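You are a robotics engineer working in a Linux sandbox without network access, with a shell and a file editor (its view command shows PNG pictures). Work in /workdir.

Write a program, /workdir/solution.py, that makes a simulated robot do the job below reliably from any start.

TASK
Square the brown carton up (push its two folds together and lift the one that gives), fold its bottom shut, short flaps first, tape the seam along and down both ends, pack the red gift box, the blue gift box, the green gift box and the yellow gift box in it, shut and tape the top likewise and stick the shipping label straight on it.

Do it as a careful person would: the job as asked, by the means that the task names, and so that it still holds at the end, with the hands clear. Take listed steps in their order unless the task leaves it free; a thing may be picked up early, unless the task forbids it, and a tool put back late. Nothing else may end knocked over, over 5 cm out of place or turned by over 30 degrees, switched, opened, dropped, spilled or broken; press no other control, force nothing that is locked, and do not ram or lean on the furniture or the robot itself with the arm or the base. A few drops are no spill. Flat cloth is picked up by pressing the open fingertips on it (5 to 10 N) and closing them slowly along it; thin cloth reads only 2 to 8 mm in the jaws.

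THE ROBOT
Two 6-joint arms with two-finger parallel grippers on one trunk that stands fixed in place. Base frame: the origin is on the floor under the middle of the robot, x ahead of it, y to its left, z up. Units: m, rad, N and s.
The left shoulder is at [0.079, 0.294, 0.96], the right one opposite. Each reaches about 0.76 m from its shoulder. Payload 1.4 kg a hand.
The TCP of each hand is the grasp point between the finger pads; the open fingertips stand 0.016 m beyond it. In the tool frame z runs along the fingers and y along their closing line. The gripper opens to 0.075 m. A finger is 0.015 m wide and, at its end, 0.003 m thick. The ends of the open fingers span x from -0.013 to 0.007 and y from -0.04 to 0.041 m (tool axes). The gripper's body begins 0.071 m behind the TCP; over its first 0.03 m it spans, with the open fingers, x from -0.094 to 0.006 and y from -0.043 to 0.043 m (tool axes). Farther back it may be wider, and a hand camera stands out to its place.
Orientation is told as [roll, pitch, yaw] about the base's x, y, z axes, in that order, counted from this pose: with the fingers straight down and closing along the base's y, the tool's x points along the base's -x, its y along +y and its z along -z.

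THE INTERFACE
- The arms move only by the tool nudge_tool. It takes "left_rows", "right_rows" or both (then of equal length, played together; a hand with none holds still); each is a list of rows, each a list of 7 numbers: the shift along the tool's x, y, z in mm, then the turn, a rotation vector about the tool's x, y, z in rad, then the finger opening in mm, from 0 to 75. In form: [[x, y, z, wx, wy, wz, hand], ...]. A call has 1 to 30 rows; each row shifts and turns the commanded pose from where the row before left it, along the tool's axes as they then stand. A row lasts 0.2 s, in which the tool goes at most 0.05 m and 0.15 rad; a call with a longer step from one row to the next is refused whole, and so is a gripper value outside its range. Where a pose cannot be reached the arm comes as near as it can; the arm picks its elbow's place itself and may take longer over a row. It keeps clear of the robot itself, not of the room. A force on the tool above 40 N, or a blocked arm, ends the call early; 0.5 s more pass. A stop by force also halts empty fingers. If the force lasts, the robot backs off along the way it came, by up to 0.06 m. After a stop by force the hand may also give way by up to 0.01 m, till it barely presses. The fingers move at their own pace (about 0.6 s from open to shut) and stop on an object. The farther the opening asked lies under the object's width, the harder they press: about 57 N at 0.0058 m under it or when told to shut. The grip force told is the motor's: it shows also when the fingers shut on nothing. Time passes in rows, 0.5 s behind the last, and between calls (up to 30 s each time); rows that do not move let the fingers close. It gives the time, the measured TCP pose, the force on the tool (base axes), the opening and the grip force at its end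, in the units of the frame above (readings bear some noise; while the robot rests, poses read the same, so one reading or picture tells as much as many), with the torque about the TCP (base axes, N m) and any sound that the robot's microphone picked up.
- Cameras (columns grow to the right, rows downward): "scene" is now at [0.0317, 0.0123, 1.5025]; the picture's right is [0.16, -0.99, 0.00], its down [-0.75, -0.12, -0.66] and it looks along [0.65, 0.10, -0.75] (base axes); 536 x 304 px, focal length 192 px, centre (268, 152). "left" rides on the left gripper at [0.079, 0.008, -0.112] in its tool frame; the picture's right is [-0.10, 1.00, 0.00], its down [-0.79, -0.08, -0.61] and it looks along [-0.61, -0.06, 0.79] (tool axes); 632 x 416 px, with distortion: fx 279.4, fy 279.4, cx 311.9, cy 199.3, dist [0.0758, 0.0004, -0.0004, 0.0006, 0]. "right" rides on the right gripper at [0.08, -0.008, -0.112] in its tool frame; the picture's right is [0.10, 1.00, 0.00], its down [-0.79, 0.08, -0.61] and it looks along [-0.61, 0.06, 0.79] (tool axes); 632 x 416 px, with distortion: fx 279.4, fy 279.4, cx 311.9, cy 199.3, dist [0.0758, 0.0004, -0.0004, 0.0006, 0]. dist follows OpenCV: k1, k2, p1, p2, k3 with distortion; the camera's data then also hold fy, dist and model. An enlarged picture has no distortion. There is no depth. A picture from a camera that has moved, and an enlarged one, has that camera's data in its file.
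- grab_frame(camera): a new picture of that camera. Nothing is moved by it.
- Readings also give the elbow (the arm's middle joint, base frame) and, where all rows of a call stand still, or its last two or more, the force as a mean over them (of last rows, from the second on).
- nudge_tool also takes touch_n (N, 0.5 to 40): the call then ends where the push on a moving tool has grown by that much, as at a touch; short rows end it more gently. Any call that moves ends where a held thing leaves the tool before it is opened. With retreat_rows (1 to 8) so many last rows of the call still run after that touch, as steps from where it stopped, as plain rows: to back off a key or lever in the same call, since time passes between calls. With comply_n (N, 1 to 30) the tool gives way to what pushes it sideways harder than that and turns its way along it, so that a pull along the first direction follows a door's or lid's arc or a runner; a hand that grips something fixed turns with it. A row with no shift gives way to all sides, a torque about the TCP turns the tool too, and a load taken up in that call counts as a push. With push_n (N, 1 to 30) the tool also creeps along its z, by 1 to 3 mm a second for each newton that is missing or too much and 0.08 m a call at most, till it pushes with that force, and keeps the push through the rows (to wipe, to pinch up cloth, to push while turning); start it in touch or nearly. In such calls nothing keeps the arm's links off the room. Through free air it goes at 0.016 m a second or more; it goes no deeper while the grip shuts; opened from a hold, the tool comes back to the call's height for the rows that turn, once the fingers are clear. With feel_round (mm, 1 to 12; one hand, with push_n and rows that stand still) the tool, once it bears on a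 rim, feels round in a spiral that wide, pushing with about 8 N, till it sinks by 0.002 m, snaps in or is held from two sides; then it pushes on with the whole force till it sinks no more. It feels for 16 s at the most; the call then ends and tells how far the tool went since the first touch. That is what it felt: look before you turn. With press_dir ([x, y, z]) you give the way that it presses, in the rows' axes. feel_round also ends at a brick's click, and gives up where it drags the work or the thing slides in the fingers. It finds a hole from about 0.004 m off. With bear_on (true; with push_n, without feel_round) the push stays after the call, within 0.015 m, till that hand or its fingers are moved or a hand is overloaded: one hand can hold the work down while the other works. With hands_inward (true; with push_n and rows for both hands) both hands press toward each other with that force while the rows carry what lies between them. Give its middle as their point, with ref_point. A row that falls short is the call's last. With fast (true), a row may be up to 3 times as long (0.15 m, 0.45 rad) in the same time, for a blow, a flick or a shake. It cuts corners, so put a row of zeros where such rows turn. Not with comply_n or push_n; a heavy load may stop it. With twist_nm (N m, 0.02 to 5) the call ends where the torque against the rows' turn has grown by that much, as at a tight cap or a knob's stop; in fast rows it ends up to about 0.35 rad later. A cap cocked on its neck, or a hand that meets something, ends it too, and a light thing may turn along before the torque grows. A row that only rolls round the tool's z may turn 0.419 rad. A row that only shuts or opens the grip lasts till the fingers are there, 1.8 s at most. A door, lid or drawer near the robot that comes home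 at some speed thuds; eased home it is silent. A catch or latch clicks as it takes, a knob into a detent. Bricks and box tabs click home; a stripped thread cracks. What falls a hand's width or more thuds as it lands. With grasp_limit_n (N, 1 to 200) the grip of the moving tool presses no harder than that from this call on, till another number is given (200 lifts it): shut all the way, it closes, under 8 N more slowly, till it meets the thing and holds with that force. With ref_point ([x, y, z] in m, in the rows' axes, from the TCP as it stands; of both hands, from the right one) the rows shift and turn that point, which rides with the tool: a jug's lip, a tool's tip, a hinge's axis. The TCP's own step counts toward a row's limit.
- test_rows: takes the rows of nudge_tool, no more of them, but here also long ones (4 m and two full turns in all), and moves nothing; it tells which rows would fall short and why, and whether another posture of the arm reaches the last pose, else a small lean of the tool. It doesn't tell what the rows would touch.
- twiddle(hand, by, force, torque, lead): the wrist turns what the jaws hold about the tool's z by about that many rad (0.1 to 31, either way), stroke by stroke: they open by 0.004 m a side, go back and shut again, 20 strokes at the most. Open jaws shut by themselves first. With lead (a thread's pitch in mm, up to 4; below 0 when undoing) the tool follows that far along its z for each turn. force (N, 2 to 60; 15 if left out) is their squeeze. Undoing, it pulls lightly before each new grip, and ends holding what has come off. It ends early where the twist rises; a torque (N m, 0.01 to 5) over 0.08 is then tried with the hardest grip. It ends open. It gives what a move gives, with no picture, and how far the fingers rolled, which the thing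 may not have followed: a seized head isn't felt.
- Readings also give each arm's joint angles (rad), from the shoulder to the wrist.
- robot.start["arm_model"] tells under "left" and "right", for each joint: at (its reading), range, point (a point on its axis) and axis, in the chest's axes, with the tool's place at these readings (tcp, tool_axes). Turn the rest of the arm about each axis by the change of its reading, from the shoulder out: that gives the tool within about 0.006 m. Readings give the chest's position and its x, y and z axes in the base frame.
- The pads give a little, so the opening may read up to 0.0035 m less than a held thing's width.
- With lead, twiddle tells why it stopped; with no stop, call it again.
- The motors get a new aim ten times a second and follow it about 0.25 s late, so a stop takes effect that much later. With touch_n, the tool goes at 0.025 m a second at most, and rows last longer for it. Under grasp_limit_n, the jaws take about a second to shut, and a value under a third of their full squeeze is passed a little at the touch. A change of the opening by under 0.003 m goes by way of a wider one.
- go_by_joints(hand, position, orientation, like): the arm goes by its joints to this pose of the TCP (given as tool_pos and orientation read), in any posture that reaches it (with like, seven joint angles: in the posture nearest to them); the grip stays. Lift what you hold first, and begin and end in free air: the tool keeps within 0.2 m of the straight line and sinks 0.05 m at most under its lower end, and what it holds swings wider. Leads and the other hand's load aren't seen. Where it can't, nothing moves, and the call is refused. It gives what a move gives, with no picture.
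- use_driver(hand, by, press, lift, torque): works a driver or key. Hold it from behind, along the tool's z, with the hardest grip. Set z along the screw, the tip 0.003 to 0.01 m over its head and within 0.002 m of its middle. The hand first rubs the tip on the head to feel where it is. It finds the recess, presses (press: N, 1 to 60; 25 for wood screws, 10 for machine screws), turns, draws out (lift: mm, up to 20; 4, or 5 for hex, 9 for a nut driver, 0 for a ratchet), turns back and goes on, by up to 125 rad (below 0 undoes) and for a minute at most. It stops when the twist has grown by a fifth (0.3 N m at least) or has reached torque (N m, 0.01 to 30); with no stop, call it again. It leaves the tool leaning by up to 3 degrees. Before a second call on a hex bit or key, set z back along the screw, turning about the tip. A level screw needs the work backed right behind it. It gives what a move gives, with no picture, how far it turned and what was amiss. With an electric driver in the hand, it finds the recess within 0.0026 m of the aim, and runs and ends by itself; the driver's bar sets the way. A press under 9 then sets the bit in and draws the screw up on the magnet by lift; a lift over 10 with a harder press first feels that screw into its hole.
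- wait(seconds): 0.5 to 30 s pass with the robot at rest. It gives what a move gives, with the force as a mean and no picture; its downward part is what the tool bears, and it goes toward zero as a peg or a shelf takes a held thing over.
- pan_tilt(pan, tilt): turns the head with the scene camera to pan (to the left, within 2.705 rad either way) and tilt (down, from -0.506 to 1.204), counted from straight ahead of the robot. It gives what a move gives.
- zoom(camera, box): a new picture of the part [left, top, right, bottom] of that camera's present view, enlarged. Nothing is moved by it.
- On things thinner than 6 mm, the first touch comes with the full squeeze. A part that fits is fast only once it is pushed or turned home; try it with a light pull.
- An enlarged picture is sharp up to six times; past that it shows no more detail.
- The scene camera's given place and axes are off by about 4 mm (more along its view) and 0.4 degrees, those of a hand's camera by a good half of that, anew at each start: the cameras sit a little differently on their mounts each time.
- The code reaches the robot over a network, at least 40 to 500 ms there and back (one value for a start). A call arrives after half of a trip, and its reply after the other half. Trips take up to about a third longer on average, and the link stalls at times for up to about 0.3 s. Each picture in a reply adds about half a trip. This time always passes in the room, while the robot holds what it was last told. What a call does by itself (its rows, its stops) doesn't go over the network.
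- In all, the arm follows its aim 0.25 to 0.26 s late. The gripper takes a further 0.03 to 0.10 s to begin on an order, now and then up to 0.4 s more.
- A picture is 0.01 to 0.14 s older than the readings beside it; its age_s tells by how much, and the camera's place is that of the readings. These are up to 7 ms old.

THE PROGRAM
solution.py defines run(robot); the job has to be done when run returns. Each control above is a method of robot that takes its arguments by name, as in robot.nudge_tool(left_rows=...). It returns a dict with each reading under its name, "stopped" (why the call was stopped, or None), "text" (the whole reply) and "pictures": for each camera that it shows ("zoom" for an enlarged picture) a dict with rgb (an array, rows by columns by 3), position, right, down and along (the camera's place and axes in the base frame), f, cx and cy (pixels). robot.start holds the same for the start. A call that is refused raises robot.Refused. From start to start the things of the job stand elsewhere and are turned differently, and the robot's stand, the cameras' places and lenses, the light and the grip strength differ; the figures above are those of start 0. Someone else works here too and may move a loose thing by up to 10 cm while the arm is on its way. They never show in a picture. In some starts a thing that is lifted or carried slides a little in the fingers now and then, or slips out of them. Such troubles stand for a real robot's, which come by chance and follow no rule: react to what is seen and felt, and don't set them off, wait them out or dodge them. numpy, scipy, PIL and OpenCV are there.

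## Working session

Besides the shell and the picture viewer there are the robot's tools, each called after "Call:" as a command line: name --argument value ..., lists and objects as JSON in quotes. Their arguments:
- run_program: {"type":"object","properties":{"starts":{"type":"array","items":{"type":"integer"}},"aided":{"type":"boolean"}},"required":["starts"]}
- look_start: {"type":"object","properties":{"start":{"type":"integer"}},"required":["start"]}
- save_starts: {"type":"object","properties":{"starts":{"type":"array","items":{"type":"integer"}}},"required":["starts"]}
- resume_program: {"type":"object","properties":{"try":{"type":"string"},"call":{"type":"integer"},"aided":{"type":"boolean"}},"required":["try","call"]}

Start 0 reads:
time: 0.0
left_tool_pos: [0.3422, 0.2038, 0.9533]
left_orientation: [0.003, -0.019, -0.011]
left_wrist_force: [0.2, 0.5, 0.9]
left_moment: [-0.01, -0.01, 0.01]
left_width: 0.0751
left_gripper_force: 0.0
left_joint angles: [0.293, 0.248, 0.0, 1.649, 1.227, 1.58, 0.283]
left_elbow: [0.1411, 0.2751, 1.2163]
right_tool_pos: [0.268, -0.053, 0.9537]
right_orientation: [0.0, -0.012, 0.019]
right_wrist_force: [-0.3, 0.9, -0.4]
right_moment: [0.0, -0.02, -0.02]
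right_width: 0.0751
right_gripper_force: 0.1
right_joint angles: [0.782, 0.305, 0.0, 1.574, 1.253, 1.58, 0.763]
right_elbow: [0.1309, -0.2302, 1.2121]
chest position: [0.0001, 0.0001, 0.9601]
chest axes: [[1.0, 0.0, 0.0], [0.0, 1.0, 0.0], [0.0, 0.0, 1.0]]
head pan, tilt: [0.157, 0.855]
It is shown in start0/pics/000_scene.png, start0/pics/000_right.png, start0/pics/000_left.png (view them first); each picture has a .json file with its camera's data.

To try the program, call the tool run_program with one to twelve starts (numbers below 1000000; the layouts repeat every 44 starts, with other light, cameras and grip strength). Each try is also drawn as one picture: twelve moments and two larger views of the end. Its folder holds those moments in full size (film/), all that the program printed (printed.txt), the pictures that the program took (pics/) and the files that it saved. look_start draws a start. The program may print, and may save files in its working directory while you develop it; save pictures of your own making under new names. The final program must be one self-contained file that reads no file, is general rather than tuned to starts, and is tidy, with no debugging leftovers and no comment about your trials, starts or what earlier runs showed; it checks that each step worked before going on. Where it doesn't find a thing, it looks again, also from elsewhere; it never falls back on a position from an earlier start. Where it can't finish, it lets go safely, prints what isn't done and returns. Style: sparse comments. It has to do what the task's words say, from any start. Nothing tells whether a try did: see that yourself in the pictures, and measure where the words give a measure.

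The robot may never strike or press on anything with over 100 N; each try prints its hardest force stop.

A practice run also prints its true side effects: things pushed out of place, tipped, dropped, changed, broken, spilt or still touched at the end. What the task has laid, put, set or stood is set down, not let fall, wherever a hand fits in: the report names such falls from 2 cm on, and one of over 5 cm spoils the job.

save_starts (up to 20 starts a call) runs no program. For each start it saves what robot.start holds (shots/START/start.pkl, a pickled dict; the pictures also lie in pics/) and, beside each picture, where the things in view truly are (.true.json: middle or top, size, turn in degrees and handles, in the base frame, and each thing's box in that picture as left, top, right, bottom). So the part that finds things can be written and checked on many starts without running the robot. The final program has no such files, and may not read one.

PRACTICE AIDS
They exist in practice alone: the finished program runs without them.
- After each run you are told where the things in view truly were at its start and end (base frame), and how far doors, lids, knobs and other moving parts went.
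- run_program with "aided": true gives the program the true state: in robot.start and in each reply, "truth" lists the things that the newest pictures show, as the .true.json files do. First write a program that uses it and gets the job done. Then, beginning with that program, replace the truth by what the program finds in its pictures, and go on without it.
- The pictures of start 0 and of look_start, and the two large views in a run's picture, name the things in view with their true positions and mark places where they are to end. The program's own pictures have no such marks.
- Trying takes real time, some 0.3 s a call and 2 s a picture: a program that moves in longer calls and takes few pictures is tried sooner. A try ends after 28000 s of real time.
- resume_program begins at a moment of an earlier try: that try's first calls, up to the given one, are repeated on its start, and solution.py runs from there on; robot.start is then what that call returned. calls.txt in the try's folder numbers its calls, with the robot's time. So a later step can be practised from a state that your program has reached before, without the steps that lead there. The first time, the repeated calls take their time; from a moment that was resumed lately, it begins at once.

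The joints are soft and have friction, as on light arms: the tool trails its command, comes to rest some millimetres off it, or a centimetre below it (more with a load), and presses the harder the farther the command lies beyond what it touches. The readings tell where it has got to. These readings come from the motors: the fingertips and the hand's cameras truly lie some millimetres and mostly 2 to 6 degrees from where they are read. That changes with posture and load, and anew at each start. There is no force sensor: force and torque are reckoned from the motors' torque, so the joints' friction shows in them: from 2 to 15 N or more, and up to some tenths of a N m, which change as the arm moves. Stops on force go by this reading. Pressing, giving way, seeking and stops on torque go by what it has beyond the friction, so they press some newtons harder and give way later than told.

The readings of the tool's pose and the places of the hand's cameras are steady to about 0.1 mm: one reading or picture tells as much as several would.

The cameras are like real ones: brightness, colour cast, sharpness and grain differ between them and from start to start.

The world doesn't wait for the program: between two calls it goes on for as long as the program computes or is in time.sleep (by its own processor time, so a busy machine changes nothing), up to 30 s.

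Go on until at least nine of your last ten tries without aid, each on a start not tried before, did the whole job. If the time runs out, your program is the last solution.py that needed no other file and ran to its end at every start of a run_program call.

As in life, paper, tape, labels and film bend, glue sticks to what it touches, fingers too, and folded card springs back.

```bash
cd /workdir; ls -laR . | head -50; nproc; free -g; python3 -c "import numpy, scipy, cv2, PIL; print(numpy.__version__, scipy.__version__, cv2.__version__, PIL.__version__)"; python3 --version; for f in start0/pics/*.json; do echo $f; cat $f; echo; done
```

```text
.:
total 16
drwxr-xr-x  4 agent agent 4096 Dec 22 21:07 .
drwxr-xr-x 22 root  root  4096 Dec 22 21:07 ..
drwxr-xr-x  2 agent agent 4096 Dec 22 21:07 pics
drwxr-xr-x  3 agent agent 4096 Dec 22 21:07 start0

./pics:
total 8
drwxr-xr-x 2 agent agent 4096 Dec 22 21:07 .
drwxr-xr-x 4 agent agent 4096 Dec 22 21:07 ..

./start0:
total 12
drwxr-xr-x 3 agent agent 4096 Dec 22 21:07 .
drwxr-xr-x 4 agent agent 4096 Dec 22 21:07 ..
drwxr-xr-x 2 agent agent 4096 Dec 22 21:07 pics

./start0/pics:
total 1040
drwxr-xr-x 2 agent agent   4096 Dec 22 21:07 .
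drwxr-xr-x 3 agent agent   4096 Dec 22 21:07 ..
-rw-r--r-- 1 agent agent    276 Jan  1  1970 000_left.json
-rw-r--r-- 1 agent agent 398590 Jan  1  1970 000_left.png
-rw-r--r-- 1 agent agent    277 Jan  1  1970 000_right.json
-rw-r--r-- 1 agent agent 392094 Jan  1  1970 000_right.png
-rw-r--r-- 1 agent agent    198 Jan  1  1970 000_scene.json
-rw-r--r-- 1 agent agent 246858 Jan  1  1970 000_scene.png
2
               total        used        free      shared  buff/cache   available
Mem:               3           0           3           0           0           3
Swap:              0           0           0
2.3.5 1.16.1 4.12.0 12.3.0
Python 3.13.15
start0/pics/000_left.json
{"position": [0.2616, 0.2127, 1.0627], "right": [0.1079, 0.9942, 0.0082], "down": [0.774, -0.0892, 0.6268], "along": [0.6238, -0.0614, -0.7791], "f": 279.4, "cx": 311.9, "cy": 199.3, "fy": 279.4, "dist": [0.0758, 0.0004, -0.0004, 0.0006, 0], "model": "radial", "age_s": 0.105}
start0/pics/000_right.json
{"position": [0.1873, -0.0632, 1.0648], "right": [-0.1161, 0.9932, 0.0005], "down": [0.7776, 0.0906, 0.6221], "along": [0.6179, 0.0727, -0.7829], "f": 279.4, "cx": 311.9, "cy": 199.3, "fy": 279.4, "dist": [0.0758, 0.0004, -0.0004, 0.0006, 0], "model": "radial", "age_s": 0.109}
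start0/pics/000_scene.json
{"position": [0.0317, 0.0123, 1.5025], "right": [0.1573, -0.9876, 0.0], "down": [-0.7451, -0.1187, -0.6563], "along": [0.6481, 0.1032, -0.7545], "f": 192.5, "cx": 268.0, "cy": 152.0, "age_s": 0.094}
```

View /workdir/start0/pics/000_scene.png

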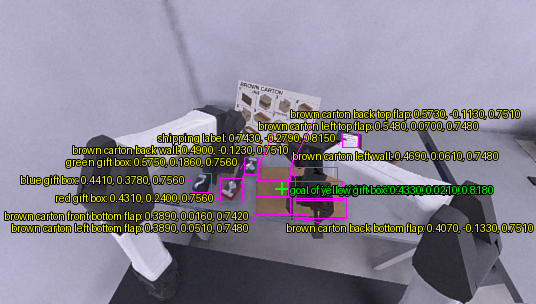

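View /workdir/start0/pics/000_right.png

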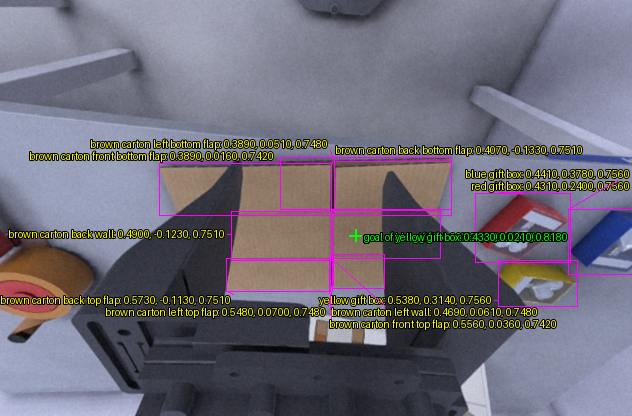

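View /workdir/start0/pics/000_left.png

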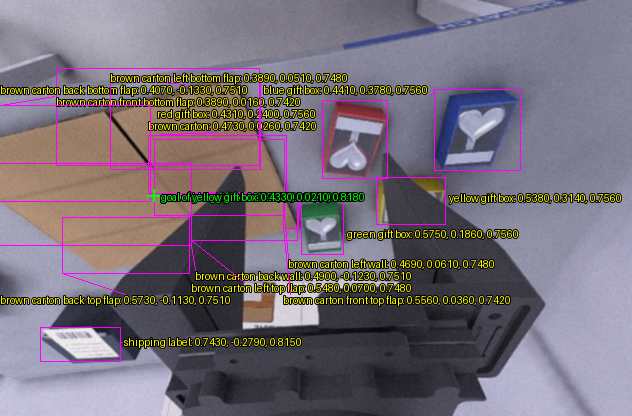

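Call:
save_starts --starts '[0,1,2,3,4,5,6,7,8,9,10,11,12,13,14,15,16,17,18,19]'

```text
shots/0: start.pkl, pics/000_scene.true.json, pics/000_right.true.json, pics/000_left.true.json
shots/1: start.pkl, pics/000_scene.true.json, pics/000_right.true.json, pics/000_left.true.json
shots/2: start.pkl, pics/000_scene.true.json, pics/000_right.true.json, pics/000_left.true.json
shots/3: start.pkl, pics/000_scene.true.json, pics/000_right.true.json, pics/000_left.true.json
shots/4: start.pkl, pics/000_scene.true.json, pics/000_right.true.json, pics/000_left.true.json
shots/5: start.pkl, pics/000_scene.true.json, pics/000_right.true.json, pics/000_left.true.json
shots/6: start.pkl, pics/000_scene.true.json, pics/000_right.true.json, pics/000_left.true.json
shots/7: start.pkl, pics/000_scene.true.json, pics/000_right.true.json, pics/000_left.true.json
shots/8: start.pkl, pics/000_scene.true.json, pics/000_right.true.json, pics/000_left.true.json
shots/9: start.pkl, pics/000_scene.true.json, pics/000_right.true.json, pics/000_left.true.json
shots/10: start.pkl, pics/000_scene.true.json, pics/000_right.true.json, pics/000_left.true.json
shots/11: start.pkl, pics/000_scene.true.json, pics/000_right.true.json, pics/000_left.true.json
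shots/12: start.pkl, pics/000_scene.true.json, pics/000_right.true.json, pics/000_left.true.json
shots/13: start.pkl, pics/000_scene.true.json, pics/000_right.true.json, pics/000_left.true.json
shots/14: start.pkl, pics/000_scene.true.json, pics/000_right.true.json, pics/000_left.true.json
shots/15: start.pkl, pics/000_scene.true.json, pics/000_right.true.json, pics/000_left.true.json
shots/16: start.pkl, pics/000_scene.true.json, pics/000_right.true.json, pics/000_left.true.json
shots/17: start.pkl, pics/000_scene.true.json, pics/000_right.true.json, pics/000_left.true.json
shots/18: start.pkl, pics/000_scene.true.json, pics/000_right.true.json, pics/000_left.true.json
shots/19: start.pkl, pics/000_scene.true.json, pics/000_right.true.json, pics/000_left.true.json
```

Call:
look_start --start 1

```text
time: 0.0
left_tool_pos: [0.2885, 0.173, 1.0051]
left_orientation: [0.007, -0.01, -0.011]
left_wrist_force: [-0.5, 0.9, 0.9]
left_moment: [0.0, 0.01, -0.01]
left_width: 0.0751
left_gripper_force: 0.0
left_joint angles: [0.443, 0.106, 0.0, 1.611, 1.417, 1.581, 0.433]
left_elbow: [0.103, 0.2791, 1.222]
right_tool_pos: [0.3144, -0.1103, 0.9546]
right_orientation: [0.007, -0.01, 0.019]
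right_wrist_force: [-0.3, -0.1, -0.7]
right_moment: [0.0, 0.02, -0.03]
right_width: 0.0751
right_gripper_force: 0.1
right_joint angles: [0.567, 0.305, 0.0, 1.573, 1.253, 1.569, 0.55]
right_elbow: [0.1439, -0.2469, 1.2119]
chest position: [-0.0002, -0.0, 0.96]
chest axes: [[1.0, 0.0004, 0.0], [-0.0004, 1.0, 0.0], [0.0, 0.0, 1.0]]
head pan, tilt: [0.173, 1.007]
pictures: runs/002_start1/pics/000_scene.png, runs/002_start1/pics/000_right.png, runs/002_start1/pics/000_left.png
```

```bash
cd /workdir; for f in shots/0/pics/*.true.json; do echo $f; python3 -m json.tool --compact $f | sed 's/},{/},\n{/g'; done; python3 -c "
import pickle
d=pickle.load(open('shots/0/start.pkl','rb'))
for k,v in d.items():
    if k!='pictures': print(k,':',v)
for k,v in d['pictures'].items():
    print(k,{a:(b if a!='rgb' else b.shape) for a,b in v.items()})
"
```

```text
shots/0/pics/000_left.true.json
{"time_s":0.0,"things":[{"name":"brown carton","centre":[0.473,0.026,0.742],"size":[0.22,0.091,0.004],"yaw":-83.0,"tilt":0,"foot_top_z":[0.74,0.743],"box":[148,135,286,193]},
{"name":"red gift box","centre":[0.431,0.24,0.756],"size":[0.056,0.08,0.032],"yaw":-108.0,"tilt":0,"foot_top_z":[0.74,0.772],"box":[322,100,387,178]},
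{"name":"brown carton inside","top":[0.433,0.021,0.818],"size":[0.208,0.138],"yaw":-83.0},
{"name":"blue gift box","centre":[0.441,0.378,0.756],"size":[0.056,0.08,0.032],"yaw":86.0,"tilt":0,"foot_top_z":[0.74,0.772],"box":[434,89,520,170]},
{"name":"green gift box","centre":[0.575,0.186,0.756],"size":[0.056,0.08,0.032],"yaw":89.0,"tilt":0,"foot_top_z":[0.74,0.772],"box":[301,201,343,254]},
{"name":"yellow gift box","centre":[0.538,0.314,0.756],"size":[0.056,0.08,0.032],"yaw":-4.0,"tilt":0,"foot_top_z":[0.74,0.772],"box":[376,177,445,224]},
{"name":"shipping label","centre":[0.743,-0.279,0.815],"size":[0.076,0.114,0.0],"yaw":-99.0,"tilt":0,"foot_top_z":[0.814,0.816],"box":[40,327,120,361]},
{"name":"brown carton front bottom flap","centre":[0.389,0.016,0.742],"handles":[[0.356,0.048,0.742]],"moves":"turns","axis":[-0.12,0.99,0.0],"pivot":[0.427,0.021,0.742],"now":0.0,"shut_open":[90.0,0.0],"box":[56,68,259,165]},
{"name":"brown carton back bottom flap","centre":[0.407,-0.133,0.751],"handles":[[0.381,-0.172,0.751]],"moves":"turns","axis":[0.12,-0.99,0.0],"pivot":[0.445,-0.128,0.751],"now":0.0,"shut_open":[90.0,0.0],"box":[-41,105,150,201]},
{"name":"brown carton left bottom flap","centre":[0.389,0.051,0.748],"handles":[[0.362,0.024,0.749]],"moves":"turns","axis":[0.12,-0.99,0.03],"pivot":[0.427,0.056,0.748],"now":0.0,"shut_open":[90.0,0.0],"box":[110,76,260,169]},
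{"name":"brown carton left wall","centre":[0.469,0.061,0.748],"moves":"turns","axis":[-0.99,-0.12,0.0],"pivot":[0.477,-0.014,0.749],"now":2.0,"shut_open":[90.0,0.0],"box":[154,139,284,215]},
{"name":"brown carton back wall","centre":[0.49,-0.123,0.751],"moves":"turns","axis":[-0.99,-0.12,0.0],"pivot":[0.503,-0.232,0.749],"now":178.0,"shut_open":[90.0,0.0],"box":[-1,163,191,245]},
{"name":"brown carton left top flap","centre":[0.548,0.07,0.748],"handles":[[0.578,0.074,0.748]],"moves":"turns","axis":[-0.12,0.99,-0.03],"pivot":[0.51,0.066,0.748],"now":0.0,"shut_open":[90.0,0.0],"box":[191,192,297,240]},
{"name":"brown carton front top flap","centre":[0.556,0.036,0.742],"handles":[[0.585,0.039,0.742]],"moves":"turns","axis":[0.12,-0.99,0.0],"pivot":[0.518,0.031,0.742],"now":0.0,"shut_open":[90.0,0.0],"box":[283,193,298,228]},
{"name":"brown carton back top flap","centre":[0.573,-0.113,0.751],"handles":[[0.603,-0.11,0.751]],"moves":"turns","axis":[-0.12,0.99,0.0],"pivot":[0.535,-0.118,0.751],"now":0.0,"shut_open":[90.0,0.0],"box":[62,217,189,273]}]}
shots/0/pics/000_right.true.json
{"time_s":0.0,"things":[{"name":"brown carton","centre":[0.473,0.026,0.742],"size":[0.22,0.091,0.004],"yaw":-83.0,"tilt":0,"foot_top_z":[0.74,0.743]},
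{"name":"red gift box","centre":[0.431,0.24,0.756],"size":[0.056,0.08,0.032],"yaw":-108.0,"tilt":0,"foot_top_z":[0.74,0.772],"box":[475,193,570,262]},
{"name":"brown carton inside","top":[0.433,0.021,0.818],"size":[0.208,0.138],"yaw":-83.0},
{"name":"blue gift box","centre":[0.441,0.378,0.756],"size":[0.056,0.08,0.032],"yaw":86.0,"tilt":0,"foot_top_z":[0.74,0.772],"box":[568,209,666,274]},
{"name":"green gift box","centre":[0.575,0.186,0.756],"size":[0.056,0.08,0.032],"yaw":89.0,"tilt":0,"foot_top_z":[0.74,0.772]},
{"name":"yellow gift box","centre":[0.538,0.314,0.756],"size":[0.056,0.08,0.032],"yaw":-4.0,"tilt":0,"foot_top_z":[0.74,0.772],"box":[498,260,577,306]},
{"name":"shipping label","centre":[0.743,-0.279,0.815],"size":[0.076,0.114,0.0],"yaw":-99.0,"tilt":0,"foot_top_z":[0.814,0.816]},
{"name":"brown carton front bottom flap","centre":[0.389,0.016,0.742],"handles":[[0.356,0.048,0.742]],"moves":"turns","axis":[-0.12,0.99,0.0],"pivot":[0.427,0.021,0.742],"now":0.0,"shut_open":[90.0,0.0],"box":[280,157,451,209]},
{"name":"brown carton back bottom flap","centre":[0.407,-0.133,0.751],"handles":[[0.381,-0.172,0.751]],"moves":"turns","axis":[0.12,-0.99,0.0],"pivot":[0.445,-0.128,0.751],"now":0.0,"shut_open":[90.0,0.0],"box":[159,163,331,215]},
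{"name":"brown carton left bottom flap","centre":[0.389,0.051,0.748],"handles":[[0.362,0.024,0.749]],"moves":"turns","axis":[0.12,-0.99,0.03],"pivot":[0.427,0.056,0.748],"now":0.0,"shut_open":[90.0,0.0],"box":[334,161,451,215]},
{"name":"brown carton left wall","centre":[0.469,0.061,0.748],"moves":"turns","axis":[-0.99,-0.12,0.0],"pivot":[0.477,-0.014,0.749],"now":2.0,"shut_open":[90.0,0.0],"box":[331,210,440,258]},
{"name":"brown carton back wall","centre":[0.49,-0.123,0.751],"moves":"turns","axis":[-0.99,-0.12,0.0],"pivot":[0.503,-0.232,0.749],"now":178.0,"shut_open":[90.0,0.0],"box":[231,211,333,260]},
{"name":"brown carton left top flap","centre":[0.548,0.07,0.748],"handles":[[0.578,0.074,0.748]],"moves":"turns","axis":[-0.12,0.99,-0.03],"pivot":[0.51,0.066,0.748],"now":0.0,"shut_open":[90.0,0.0],"box":[332,254,384,288]},
{"name":"brown carton front top flap","centre":[0.556,0.036,0.742],"handles":[[0.585,0.039,0.742]],"moves":"turns","axis":[0.12,-0.99,0.0],"pivot":[0.518,0.031,0.742],"now":0.0,"shut_open":[90.0,0.0],"box":[329,257,333,285]},
{"name":"brown carton back top flap","centre":[0.573,-0.113,0.751],"handles":[[0.603,-0.11,0.751]],"moves":"turns","axis":[-0.12,0.99,0.0],"pivot":[0.535,-0.118,0.751],"now":0.0,"shut_open":[90.0,0.0],"box":[226,258,330,291]}]}
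shots/0/pics/000_scene.true.json
{"time_s":0.0,"things":[{"name":"brown carton","centre":[0.473,0.026,0.742],"size":[0.22,0.091,0.004],"yaw":-83.0,"tilt":0,"foot_top_z":[0.74,0.743]},
{"name":"red gift box","centre":[0.431,0.24,0.756],"size":[0.056,0.08,0.032],"yaw":-108.0,"tilt":0,"foot_top_z":[0.74,0.772],"box":[220,178,242,201]},
{"name":"brown carton inside","top":[0.433,0.021,0.818],"size":[0.208,0.138],"yaw":-83.0},
{"name":"blue gift box","centre":[0.441,0.378,0.756],"size":[0.056,0.08,0.032],"yaw":86.0,"tilt":0,"foot_top_z":[0.74,0.772],"box":[191,173,211,192]},
{"name":"green gift box","centre":[0.575,0.186,0.756],"size":[0.056,0.08,0.032],"yaw":89.0,"tilt":0,"foot_top_z":[0.74,0.772],"box":[244,157,258,174]},
{"name":"yellow gift box","centre":[0.538,0.314,0.756],"size":[0.056,0.08,0.032],"yaw":-4.0,"tilt":0,"foot_top_z":[0.74,0.772]},
{"name":"shipping label","centre":[0.743,-0.279,0.815],"size":[0.076,0.114,0.0],"yaw":-99.0,"tilt":0,"foot_top_z":[0.814,0.816],"box":[342,133,358,147]},
{"name":"brown carton front bottom flap","centre":[0.389,0.016,0.742],"handles":[[0.356,0.048,0.742]],"moves":"turns","axis":[-0.12,0.99,0.0],"pivot":[0.427,0.021,0.742],"now":0.0,"shut_open":[90.0,0.0],"box":[255,214,307,217]},
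{"name":"brown carton back bottom flap","centre":[0.407,-0.133,0.751],"handles":[[0.381,-0.172,0.751]],"moves":"turns","axis":[0.12,-0.99,0.0],"pivot":[0.445,-0.128,0.751],"now":0.0,"shut_open":[90.0,0.0],"box":[293,198,346,218]},
{"name":"brown carton left bottom flap","centre":[0.389,0.051,0.748],"handles":[[0.362,0.024,0.749]],"moves":"turns","axis":[0.12,-0.99,0.03],"pivot":[0.427,0.056,0.748],"now":0.0,"shut_open":[90.0,0.0],"box":[255,196,290,215]},
{"name":"brown carton left wall","centre":[0.469,0.061,0.748],"moves":"turns","axis":[-0.99,-0.12,0.0],"pivot":[0.477,-0.014,0.749],"now":2.0,"shut_open":[90.0,0.0],"box":[255,180,288,197]},
{"name":"brown carton back wall","centre":[0.49,-0.123,0.751],"moves":"turns","axis":[-0.99,-0.12,0.0],"pivot":[0.503,-0.232,0.749],"now":178.0,"shut_open":[90.0,0.0],"box":[295,181,342,200]},
{"name":"brown carton left top flap","centre":[0.548,0.07,0.748],"handles":[[0.578,0.074,0.748]],"moves":"turns","axis":[-0.12,0.99,-0.03],"pivot":[0.51,0.066,0.748],"now":0.0,"shut_open":[90.0,0.0],"box":[258,167,289,181]},
{"name":"brown carton front top flap","centre":[0.556,0.036,0.742],"handles":[[0.585,0.039,0.742]],"moves":"turns","axis":[0.12,-0.99,0.0],"pivot":[0.518,0.031,0.742],"now":0.0,"shut_open":[90.0,0.0]},
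{"name":"brown carton back top flap","centre":[0.573,-0.113,0.751],"handles":[[0.603,-0.11,0.751]],"moves":"turns","axis":[-0.12,0.99,0.0],"pivot":[0.535,-0.118,0.751],"now":0.0,"shut_open":[90.0,0.0],"box":[290,167,337,181]}]}
stopped : None
text : time: 0.0
left_tool_pos: [0.3422, 0.2038, 0.9533]
left_orientation: [0.003, -0.019, -0.011]
left_wrist_force: [0.2, 0.5, 0.9]
left_moment: [-0.01, -0.01, 0.01]
left_width: 0.0751
left_gripper_force: 0.0
left_joint angles: [0.293, 0.248, 0.0, 1.649, 1.227, 1.58, 0.283]
left_elbow: [0.1411, 0.2751, 1.2163]
right_tool_pos: [0.268, -0.053, 0.9537]
right_orientation: [0.0, -0.012, 0.019]
right_wrist_force: [-0.3, 0.9, -0.4]
right_moment: [0.0, -0.02, -0.02]
right_width: 0.0751
right_gripper_force: 0.1
right_joint angles: [0.782, 0.305, 0.0, 1.574, 1.253, 1.58, 0.763]
right_elbow: [0.1309, -0.2302, 1.2121]
chest position: [0.0001, 0.0001, 0.9601]
chest axes: [[1.0, 0.0, 0.0], [0.0, 1.0, 0.0], [0.0, 0.0, 1.0]]
head pan, tilt: [0.157, 0.855]
time : 0.0
left_tool_pos : [0.3422, 0.2038, 0.9533]
left_orientation : [0.003, -0.019, -0.011]
left_wrist_force : [0.2, 0.5, 0.9]
left_moment : [-0.01, -0.01, 0.01]
left_width : 0.0751
left_gripper_force : 0.0
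left_joint angles : [0.293, 0.248, 0.0, 1.649, 1.227, 1.58, 0.283]
left_elbow : [0.1411, 0.2751, 1.2163]
right_tool_pos : [0.268, -0.053, 0.9537]
right_orientation : [0.0, -0.012, 0.019]
right_wrist_force : [-0.3, 0.9, -0.4]
right_moment : [0.0, -0.02, -0.02]
right_width : 0.0751
right_gripper_force : 0.1
right_joint angles : [0.782, 0.305, 0.0, 1.574, 1.253, 1.58, 0.763]
right_elbow : [0.1309, -0.2302, 1.2121]
chest position : [0.0001, 0.0001, 0.9601]
chest axes : [[1.0, 0.0, 0.0], [0.0, 1.0, 0.0], [0.0, 0.0, 1.0]]
head pan, tilt : [0.157, 0.855]
arm_model : {'left': {'at': [0.29234, 0.24853, 0.0, 1.64864, 1.22749, 1.58005, 0.28187], 'range': [[-2.58309, 3.01942], [-1.53589, 2.05949], [0.0, 0.0], [0.03491, 3.05433], [-1.53589, 1.53589], [0.03491, 3.10669], [-2.05949, 2.05949]], 'point': [[0.06, 0.3, -0.0409], [0.0791, 0.2942, 0.0], [0.0791, 0.2942, 0.0], [0.1413, 0.2755, 0.2559], [0.3819, 0.2031, 0.2342], [0.421, 0.1913, 0.1609], [0.3838, 0.2029, 0.1249]], 'axis': [[0.0, 0.0, -1.0], [0.2883, 0.9576, 0.0], [0.0, 0.0, 0.0], [0.2883, 0.9576, 0.0], [0.2883, 0.9576, 0.0], [0.9574, -0.2882, 0.017], [-0.019, -0.004, 0.9998]], 'slides': [False, False, False, False, False, False, False], 'tcp': [0.3423, 0.2038, -0.0069], 'tool_axes': [[-0.9998, 0.0104, -0.0189], [0.0103, 0.9999, 0.0042], [0.019, 0.004, -0.9998]]}, 'right': {'at': [0.78121, 0.30596, 0.0, 1.57394, 1.25297, 1.57952, 0.76219], 'range': [[-2.58309, 3.01942], [-1.53589, 2.05949], [0.0, 0.0], [0.03491, 3.05433], [-1.53589, 1.53589], [0.03491, 3.10669], [-2.05949, 2.05949]], 'point': [[0.06, -0.3, -0.0409], [0.0742, -0.2859, 0.0], [0.0742, -0.2859, 0.0], [0.1307, -0.2299, 0.2517], [0.3093, -0.0527, 0.2344], [0.3379, -0.0245, 0.1607], [0.3103, -0.0523, 0.1251]], 'axis': [[0.0, 0.0, 1.0], [-0.7041, 0.7101, 0.0], [0.0, 0.0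, 0.0], [-0.7041, 0.7101, 0.0], [-0.7041, 0.7101, 0.0], [-0.7101, -0.7041, -0.0087], [0.0123, -0.0001, -0.9999]], 'slides': [False, False, False, False, False, False, False], 'tcp': [0.2679, -0.0531, -0.0065], 'tool_axes': [[-0.9997, -0.019, -0.0123], [-0.019, 0.9998, -0.0003], [0.0123, -0.0001, -0.9999]]}}
scene {'position': array([0.0317, 0.0123, 1.5025]), 'right': array([ 0.1573, -0.9876,  0.    ]), 'down': array([-0.7451, -0.1187, -0.6563]), 'along': array([ 0.6481,  0.1032, -0.7545]), 'f': 192.5, 'cx': 268.0, 'cy': 152.0, 'age_s': 0.094, 'rgb': (304, 536, 3)}
right {'position': array([ 0.1873, -0.0632,  1.0648]), 'right': array([-1.161e-01,  9.932e-01,  5.000e-04]), 'down': array([0.7776, 0.0906, 0.6221]), 'along': array([ 0.6179,  0.0727, -0.7829]), 'f': 279.4, 'cx': 311.9, 'cy': 199.3, 'fy': 279.4, 'dist': array([ 0.0758,  0.0004, -0.0004,  0.0006,  0.    ]), 'model': 'radial', 'age_s': 0.109, 'rgb': (416, 632, 3)}
left {'position': array([0.2616, 0.2127, 1.0627]), 'right': array([0.1079, 0.9942, 0.0082]), 'down': array([ 0.774 , -0.0892,  0.6268]), 'along': array([ 0.6238, -0.0614, -0.7791]), 'f': 279.4, 'cx': 311.9, 'cy': 199.3, 'fy': 279.4, 'dist': array([ 0.0758,  0.0004, -0.0004,  0.0006,  0.    ]), 'model': 'radial', 'age_s': 0.105, 'rgb': (416, 632, 3)}
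```

View /workdir/runs/002_start1/pics/000_scene.png

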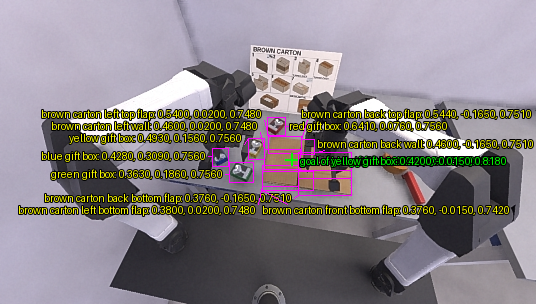

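```bash
mkdir -p /workdir/dev && cd /workdir && cat > dev/base0.py <<'EOF'
import numpy as np, cv2, time, pickle, os
from scipy.spatial.transform import Rotation as Rot
R0 = np.diag([-1., 1., -1.])
def ori2R(o): return Rot.from_euler('xyz', o).as_matrix() @ R0
def R2ori(R): return Rot.from_matrix(R @ R0).as_euler('xyz')
EOF
cat dev/base0.py > solution.py; cat >> solution.py <<'EOF'
def run(robot):
    print(os.getcwd(), os.listdir('.'))
    r = robot.go_by_joints(hand='left', position=[0.15,0.55,1.0], orientation=[0,0,0.8])
    print(r['text'])
    r = robot.go_by_joints(hand='right', position=[0.15,-0.55,1.05], orientation=[0,0,-0.8])
    print(r['text'])
    r = robot.pan_tilt(pan=0, tilt=0.95)
    print(r['text'], r['pictures'].keys())
    r = robot.grab_frame(camera='scene')
    print(r.keys())
    for t in r.get('truth',[]): print(t)
    for box in ([150,60,400,260],[200,50,310,130],[300,100,400,200],[200,130,340,210]):
        r = robot.zoom(camera='scene', box=box)
        print(r['text'], {k:(v if k!='rgb' else v.shape) for k,v in r['pictures']['zoom'].items()})
EOF
```

```text
(no output)
```

Call:
run_program --starts '[0]' --aided true

```text
start 0: the program crashed; ended at 2 s after 2 calls; force stops 1, the hardest at 40 N; side effects: none; picture: runs/003_start0/film.png
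truly, at the start (base frame, m): brown carton middle [0.473, 0.026, 0.742], turned -83.0 degrees; red gift box middle [0.431, 0.24, 0.756], turned -108.0 degrees; brown carton inside top [0.433, 0.021, 0.818], turned -83.0 degrees; blue gift box middle [0.441, 0.378, 0.756], turned 86.0 degrees; green gift box middle [0.575, 0.186, 0.756], turned 89.0 degrees; yellow gift box middle [0.538, 0.314, 0.756], turned -4.0 degrees; shipping label middle [0.743, -0.279, 0.815], turned -99.0 degrees; brown carton front bottom flap middle [0.389, 0.016, 0.742], turned to 0.0 degrees (shut 90.0, open 0.0); brown carton back bottom flap middle [0.407, -0.133, 0.751], turned to 0.0 degrees (shut 90.0, open 0.0); brown carton left bottom flap middle [0.389, 0.051, 0.748], turned to 0.0 degrees (shut 90.0, open 0.0); brown carton left wall middle [0.469, 0.061, 0.748], turned to 2.0 degrees (shut 90.0, open 0.0); brown carton back wall middle [0.49, -0.123, 0.751], turned to 178.0 degrees (shut 90.0, open 0.0); brown carton left top flap middle [0.548, 0.07, 0.748], turned to 0.0 degrees (shut 90.0, open 0.0); brown carton front top flap middle [0.556, 0.036, 0.742], turned to 0.0 degrees (shut 90.0, open 0.0); brown carton back top flap middle [0.573, -0.113, 0.751], turned to 0.0 degrees (shut 90.0, open 0.0)
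truly, at the end (base frame, m): brown carton middle [0.473, 0.026, 0.742], turned -83.0 degrees; red gift box middle [0.431, 0.24, 0.756], turned -108.0 degrees; brown carton inside top [0.433, 0.021, 0.818], turned -83.0 degrees; blue gift box middle [0.441, 0.378, 0.756], turned 86.0 degrees; green gift box middle [0.575, 0.186, 0.756], turned 89.0 degrees; yellow gift box middle [0.538, 0.314, 0.756], turned -4.0 degrees; shipping label middle [0.743, -0.279, 0.815], turned -99.0 degrees; brown carton front bottom flap middle [0.389, 0.016, 0.742], turned to 0.0 degrees (shut 90.0, open 0.0); brown carton back bottom flap middle [0.407, -0.133, 0.751], turned to 0.0 degrees (shut 90.0, open 0.0); brown carton left bottom flap middle [0.389, 0.051, 0.748], turned to 0.0 degrees (shut 90.0, open 0.0); brown carton back wall middle [0.49, -0.123, 0.751], turned to 178.0 degrees (shut 90.0, open 0.0); brown carton left wall middle [0.469, 0.061, 0.748], turned to 2.0 degrees (shut 90.0, open 0.0); brown carton front top flap middle [0.556, 0.036, 0.742], turned to 0.0 degrees (shut 90.0, open 0.0); brown carton back top flap middle [0.573, -0.113, 0.751], turned to 0.0 degrees (shut 90.0, open 0.0); brown carton left top flap middle [0.548, 0.07, 0.748], turned to 0.0 degrees (shut 90.0, open 0.0)
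truly, parts that move: brown carton front bottom flap turns from 90 (shut) to 0 (open) degrees: 0 at the start, 0 to 0 on the way, 0 at the end; brown carton back bottom flap turns from 90 (shut) to 0 (open) degrees: 0 at the start, 0 to 0 on the way, 0 at the end; brown carton left bottom flap turns from 90 (shut) to 0 (open) degrees: 0 at the start, 0 to 0 on the way, 0 at the end; brown carton left wall turns from 90 (shut) to 0 (open) degrees: 2 at the start, 2 to 2 on the way, 2 at the end; brown carton back wall turns from 90 (shut) to 0 (open) degrees: 178 at the start, 178 to 178 on the way, 178 at the end; brown carton left top flap turns from 90 (shut) to 0 (open) degrees: 0 at the start, 0 to 0 on the way, 0 at the end; brown carton front top flap turns from 90 (shut) to 0 (open) degrees: 0 at the start, 0 to 0 on the way, 0 at the end; brown carton back top flap turns from 90 (shut) to 0 (open) degrees: 0 at the start, 0 to 0 on the way, 0 at the end
/workdir/runs/003_start0 ['.link', 'solution.py', 'printed.txt', 'pics']
time: 1.9
left_tool_pos: [0.2106, 0.5286, 0.9854]
left_orientation: [0.028, -0.003, 0.733]
left_wrist_force: [-0.7, -1.5, 0.7]
left_moment: [-0.03, 0.12, -0.08]
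left_width: 0.0751
left_gripper_force: 0.0
left_joint angles: [-0.937, 0.161, 0.0, 1.628, 1.342, 1.599, -0.204]
left_elbow: [0.097, 0.3501, 1.221]
right_tool_pos: [0.2678, -0.0526, 0.9537]
right_orientation: [0.0, -0.012, 0.021]
right_wrist_force: [-0.3, -0.4, 0.1]
right_moment: [0.01, -0.01, 0.0]
right_width: 0.0751
right_gripper_force: 0.0
right_joint angles: [0.782, 0.305, 0.0, 1.574, 1.253, 1.58, 0.763]
right_elbow: [0.1309, -0.2302, 1.2121]
the left forearm leant on something, up to 23 N
chest position: [0.0001, 0.0001, 0.9601]
chest axes: [[1.0, 0.0002, 0.0], [-0.0002, 1.0, 0.0], [0.0, 0.0, 1.0]]
head pan, tilt: [0.157, 0.855]
stops so far: 1, the hardest at 40 N
stopped (left hand): the force on the tool passed its limit at 40 N (the readings are from after the stop); the commanded pose is now the measured one
Traceback (most recent call last):
  File "solution.py", line 10, in run
    r = robot.go_by_joints(hand='right', position=[0.15,-0.55,1.05], orientation=[0,0,-0.8])
Refused: it found no way there; nothing moved
```

View /workdir/runs/003_start0/film.png

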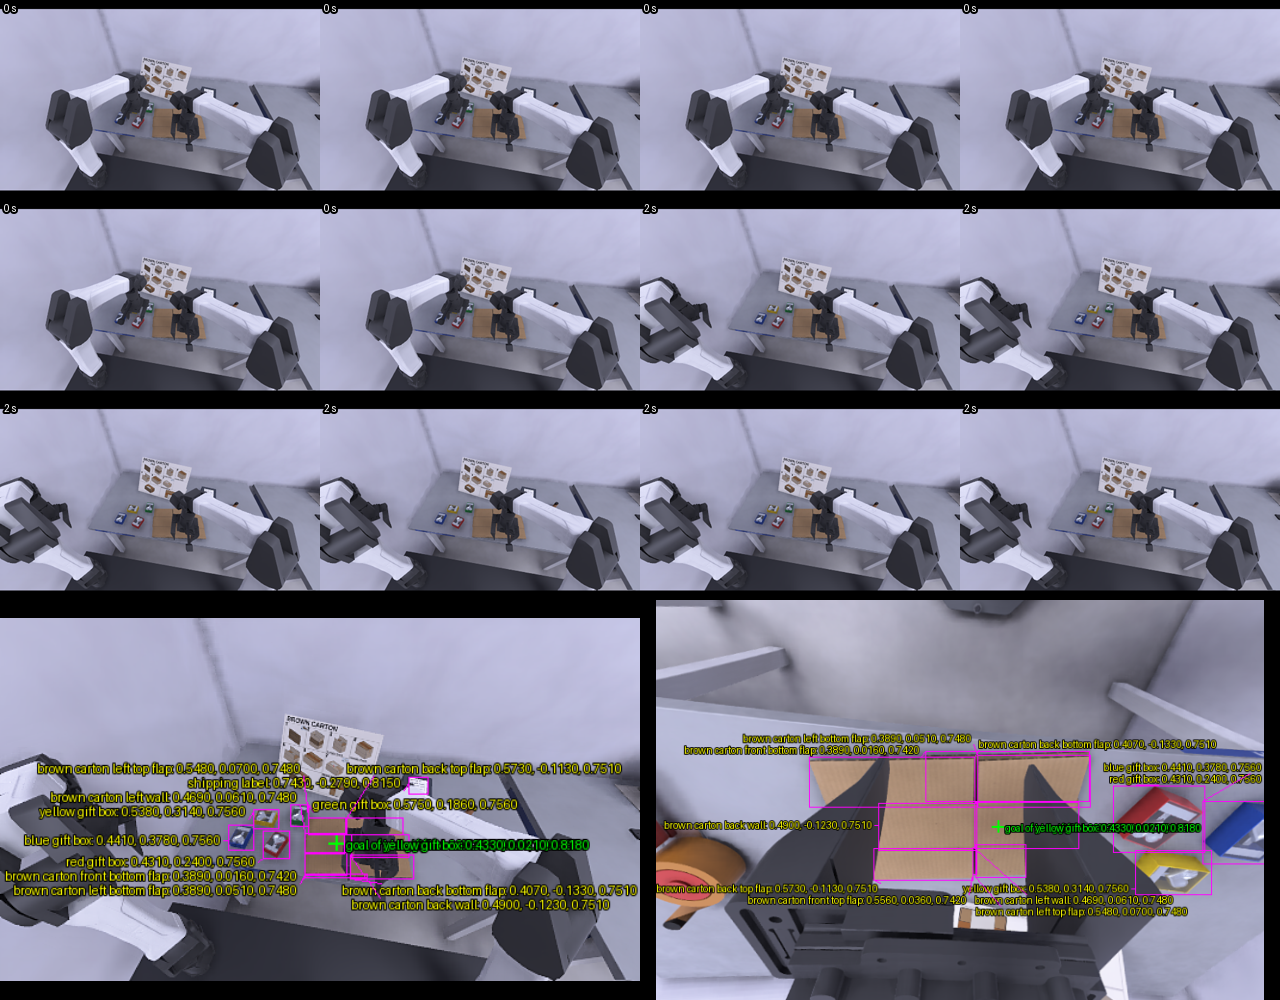

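```bash
cd /workdir; ls -R runs/003_start0; cat runs/003_start0/calls.txt; python3 -c "
from PIL import Image
import glob
for f in sorted(glob.glob('runs/003_start0/film/*'))+['runs/003_start0/film.png']: print(f, Image.open(f).size)"
```

```text
runs/003_start0:
calls.txt
film
film.png
pics
printed.txt
solution.py

runs/003_start0/film:
00_0s.png
01_0s.png
02_0s.png
03_0s.png
04_0s.png
05_0s.png
06_2s.png
07_2s.png
08_2s.png
09_2s.png
10_2s.png
11_2s.png

runs/003_start0/pics:
000_left.json
000_left.png
000_right.json
000_right.png
000_scene.json
000_scene.png
1 1.9 s go_by_joints
runs/003_start0/film/00_0s.png (640, 400)
runs/003_start0/film/01_0s.png (640, 400)
runs/003_start0/film/02_0s.png (640, 400)
runs/003_start0/film/03_0s.png (640, 400)
runs/003_start0/film/04_0s.png (640, 400)
runs/003_start0/film/05_0s.png (640, 400)
runs/003_start0/film/06_2s.png (640, 400)
runs/003_start0/film/07_2s.png (640, 400)
runs/003_start0/film/08_2s.png (640, 400)
runs/003_start0/film/09_2s.png (640, 400)
runs/003_start0/film/10_2s.png (640, 400)
runs/003_start0/film/11_2s.png (640, 400)
runs/003_start0/film.png (1280, 1000)
```

```bash
cd /workdir && cat > dev/base0.py <<'EOF'
import numpy as np, cv2, time, pickle, os
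from scipy.spatial.transform import Rotation as Rot
R0 = np.diag([-1., 1., -1.])
def ori2R(o): return Rot.from_euler('xyz', o).as_matrix() @ R0
def R2ori(R): return Rot.from_matrix(R @ R0).as_euler('xyz')
def rows_to(p, R, p1, R1, w, step=0.03, astep=0.1):
    rv = Rot.from_matrix(R.T @ R1).as_rotvec()
    n = int(max(1, np.ceil(np.linalg.norm(p1-p)/step), np.ceil(np.linalg.norm(rv)/astep)))
    rows=[]; Rc=R
    for i in range(n):
        rows.append([*(Rc.T@(p1-p)/n*1000), *(rv/n), w]); Rc = Rc@Rot.from_rotvec(rv/n).as_matrix()
    return [[float(v) for v in r] for r in rows]
EOF
cat dev/base0.py > solution.py; cat >> solution.py <<'EOF'
def run(robot):
    s=robot.start
    for pan in (1.2,-1.2):
        robot.pan_tilt(pan=pan, tilt=0.7)
    r=robot.nudge_tool(left_rows=rows_to(np.array(s['left_tool_pos']),ori2R(s['left_orientation']),np.array([0.30,0.42,0.96]),ori2R([0,0,0]),75))
    print(r['text'], r['pictures'].keys())
    r=robot.nudge_tool(right_rows=rows_to(np.array(s['right_tool_pos']),ori2R(s['right_orientation']),np.array([0.28,-0.44,0.98]),ori2R([0,0,0]),75))
    print(r['text'])
    r = robot.pan_tilt(pan=0, tilt=0.95)
    print(r['text'], r['pictures'].keys())
    for t in r.get('truth',[]): print(t)
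    for box in ([150,60,400,260],[205,60,305,140],[300,100,400,200],[200,130,340,210]):
        r = robot.zoom(camera='scene', box=box)
        print(r['text'], {k:(v if k!='rgb' else v.shape) for k,v in r['pictures']['zoom'].items()})
EOF
```

```text
(no output)
```

Call:
run_program --starts '[0]' --aided true

```text
start 0: the program ran to its end; ended at 15 s after 9 calls; force stops 0; side effects: none; picture: runs/004_start0/film.png
truly, at the start (base frame, m): brown carton middle [0.473, 0.026, 0.742], turned -83.0 degrees; red gift box middle [0.431, 0.24, 0.756], turned -108.0 degrees; brown carton inside top [0.433, 0.021, 0.818], turned -83.0 degrees; blue gift box middle [0.441, 0.378, 0.756], turned 86.0 degrees; green gift box middle [0.575, 0.186, 0.756], turned 89.0 degrees; yellow gift box middle [0.538, 0.314, 0.756], turned -4.0 degrees; shipping label middle [0.743, -0.279, 0.815], turned -99.0 degrees; brown carton front bottom flap middle [0.389, 0.016, 0.742], turned to 0.0 degrees (shut 90.0, open 0.0); brown carton back bottom flap middle [0.407, -0.133, 0.751], turned to 0.0 degrees (shut 90.0, open 0.0); brown carton left bottom flap middle [0.389, 0.051, 0.748], turned to 0.0 degrees (shut 90.0, open 0.0); brown carton left wall middle [0.469, 0.061, 0.748], turned to 2.0 degrees (shut 90.0, open 0.0); brown carton back wall middle [0.49, -0.123, 0.751], turned to 178.0 degrees (shut 90.0, open 0.0); brown carton left top flap middle [0.548, 0.07, 0.748], turned to 0.0 degrees (shut 90.0, open 0.0); brown carton front top flap middle [0.556, 0.036, 0.742], turned to 0.0 degrees (shut 90.0, open 0.0); brown carton back top flap middle [0.573, -0.113, 0.751], turned to 0.0 degrees (shut 90.0, open 0.0)
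truly, at the end (base frame, m): brown carton middle [0.473, 0.026, 0.742], turned -83.0 degrees; red gift box middle [0.431, 0.24, 0.756], turned -108.0 degrees; brown carton inside top [0.433, 0.021, 0.818], turned -83.0 degrees; blue gift box middle [0.441, 0.378, 0.756], turned 86.0 degrees; green gift box middle [0.575, 0.186, 0.756], turned 89.0 degrees; yellow gift box middle [0.538, 0.314, 0.756], turned -4.0 degrees; shipping label middle [0.743, -0.279, 0.815], turned -99.0 degrees; red tape gun middle [0.556, -0.456, 0.769], turned 2.0 degrees; brown carton right bottom flap middle [0.415, -0.167, 0.744], turned to -0.0 degrees (shut 90.0, open 0.0); brown carton back bottom flap middle [0.407, -0.133, 0.751], turned to 0.0 degrees (shut 90.0, open 0.0); brown carton left bottom flap middle [0.389, 0.051, 0.748], turned to 0.0 degrees (shut 90.0, open 0.0); brown carton back wall middle [0.49, -0.123, 0.751], turned to 178.0 degrees (shut 90.0, open 0.0); brown carton left wall middle [0.469, 0.061, 0.748], turned to 2.0 degrees (shut 90.0, open 0.0)
truly, parts that move: brown carton front bottom flap turns from 90 (shut) to 0 (open) degrees: 0 at the start, 0 to 0 on the way, 0 at the end; brown carton back bottom flap turns from 90 (shut) to 0 (open) degrees: 0 at the start, 0 to 0 on the way, 0 at the end; brown carton left bottom flap turns from 90 (shut) to 0 (open) degrees: 0 at the start, 0 to 0 on the way, 0 at the end; brown carton left wall turns from 90 (shut) to 0 (open) degrees: 2 at the start, 2 to 2 on the way, 2 at the end; brown carton back wall turns from 90 (shut) to 0 (open) degrees: 178 at the start, 178 to 178 on the way, 178 at the end; brown carton left top flap turns from 90 (shut) to 0 (open) degrees: 0 at the start, 0 to 0 on the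 way, 0 at the end; brown carton front top flap turns from 90 (shut) to 0 (open) degrees: 0 at the start, 0 to 0 on the way, 0 at the end; brown carton back top flap turns from 90 (shut) to 0 (open) degrees: 0 at the start, 0 to 0 on the way, 0 at the end
': [0.056, 0.08, 0.032], 'yaw': -4.0, 'tilt': 0, 'foot_top_z': [0.74, 0.772]}
{'name': 'shipping label', 'centre': [0.743, -0.279, 0.815], 'size': [0.076, 0.114, 0.0], 'yaw': -99.0, 'tilt': 0, 'foot_top_z': [0.814, 0.816]}
{'name': 'red tape gun', 'centre': [0.556, -0.456, 0.769], 'size': [0.307, 0.125, 0.058], 'yaw': 2.0, 'tilt': 0, 'foot_top_z': [0.74, 0.798], 'handles': [[0.464, -0.478, 0.769]]}
{'name': 'brown carton back bottom flap', 'centre': [0.407, -0.133, 0.751], 'handles': [[0.381, -0.172, 0.751]], 'moves': 'turns', 'axis': [0.12, -0.99, 0.0], 'pivot': [0.445, -0.128, 0.751], 'now': 0.0, 'shut_open': [90.0, 0.0]}
{'name': 'brown carton left bottom flap', 'centre': [0.389, 0.051, 0.748], 'handles': [[0.362, 0.024, 0.749]], 'moves': 'turns', 'axis': [0.12, -0.99, 0.03], 'pivot': [0.427, 0.056, 0.748], 'now': 0.0, 'shut_open': [90.0, 0.0]}
{'name': 'brown carton back wall', 'centre': [0.49, -0.123, 0.751], 'moves': 'turns', 'axis': [-0.99, -0.12, 0.0], 'pivot': [0.503, -0.232, 0.749], 'now': 178.0, 'shut_open': [90.0, 0.0]}
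{'name': 'brown carton left wall', 'centre': [0.469, 0.061, 0.748], 'moves': 'turns', 'axis': [-0.99, -0.12, 0.0], 'pivot': [0.477, -0.014, 0.749], 'now': 2.0, 'shut_open': [90.0, 0.0]}
1.52 times; it has an f, cx and cy of its own {'position': array([ 2.7400e-02, -2.0000e-04,  1.4954e+00]), 'right': array([-0.0017, -1.    ,  0.    ]), 'down': array([-0.8128,  0.0014, -0.5825]), 'along': array([ 0.5825, -0.001 , -0.8128]), 'f': 292.6, 'cx': 257.4, 'cy': 139.8, 'age_s': 0.097, 'rgb': (304, 536, 3)}
3.80 times; it has an f, cx and cy of its own {'position': array([ 2.7400e-02, -2.0000e-04,  1.4954e+00]), 'right': array([-0.0017, -1.    ,  0.    ]), 'down': array([-0.8128,  0.0014, -0.5825]), 'along': array([ 0.5825, -0.001 , -0.8128]), 'f': 731.6, 'cx': 317.4, 'cy': 349.6, 'age_s': 0.112, 'rgb': (304, 536, 3)}
3.04 times; it has an f, cx and cy of its own {'position': array([ 2.7400e-02, -2.0000e-04,  1.4954e+00]), 'right': array([-0.0017, -1.    ,  0.    ]), 'down': array([-0.8128,  0.0014, -0.5825]), 'along': array([ 0.5825, -0.001 , -0.8128]), 'f': 585.2, 'cx': 18.7, 'cy': 158.1, 'age_s': 0.097, 'rgb': (304, 536, 3)}
3.80 times; it has an f, cx and cy of its own {'position': array([ 2.7400e-02, -2.0000e-04,  1.4954e+00]), 'right': array([-0.0017, -1.    ,  0.    ]), 'down': array([-0.8128,  0.0014, -0.5825]), 'along': array([ 0.5825, -0.001 , -0.8128]), 'f': 731.6, 'cx': 260.4, 'cy': 83.6, 'age_s': 0.093, 'rgb': (304, 536, 3)}
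```

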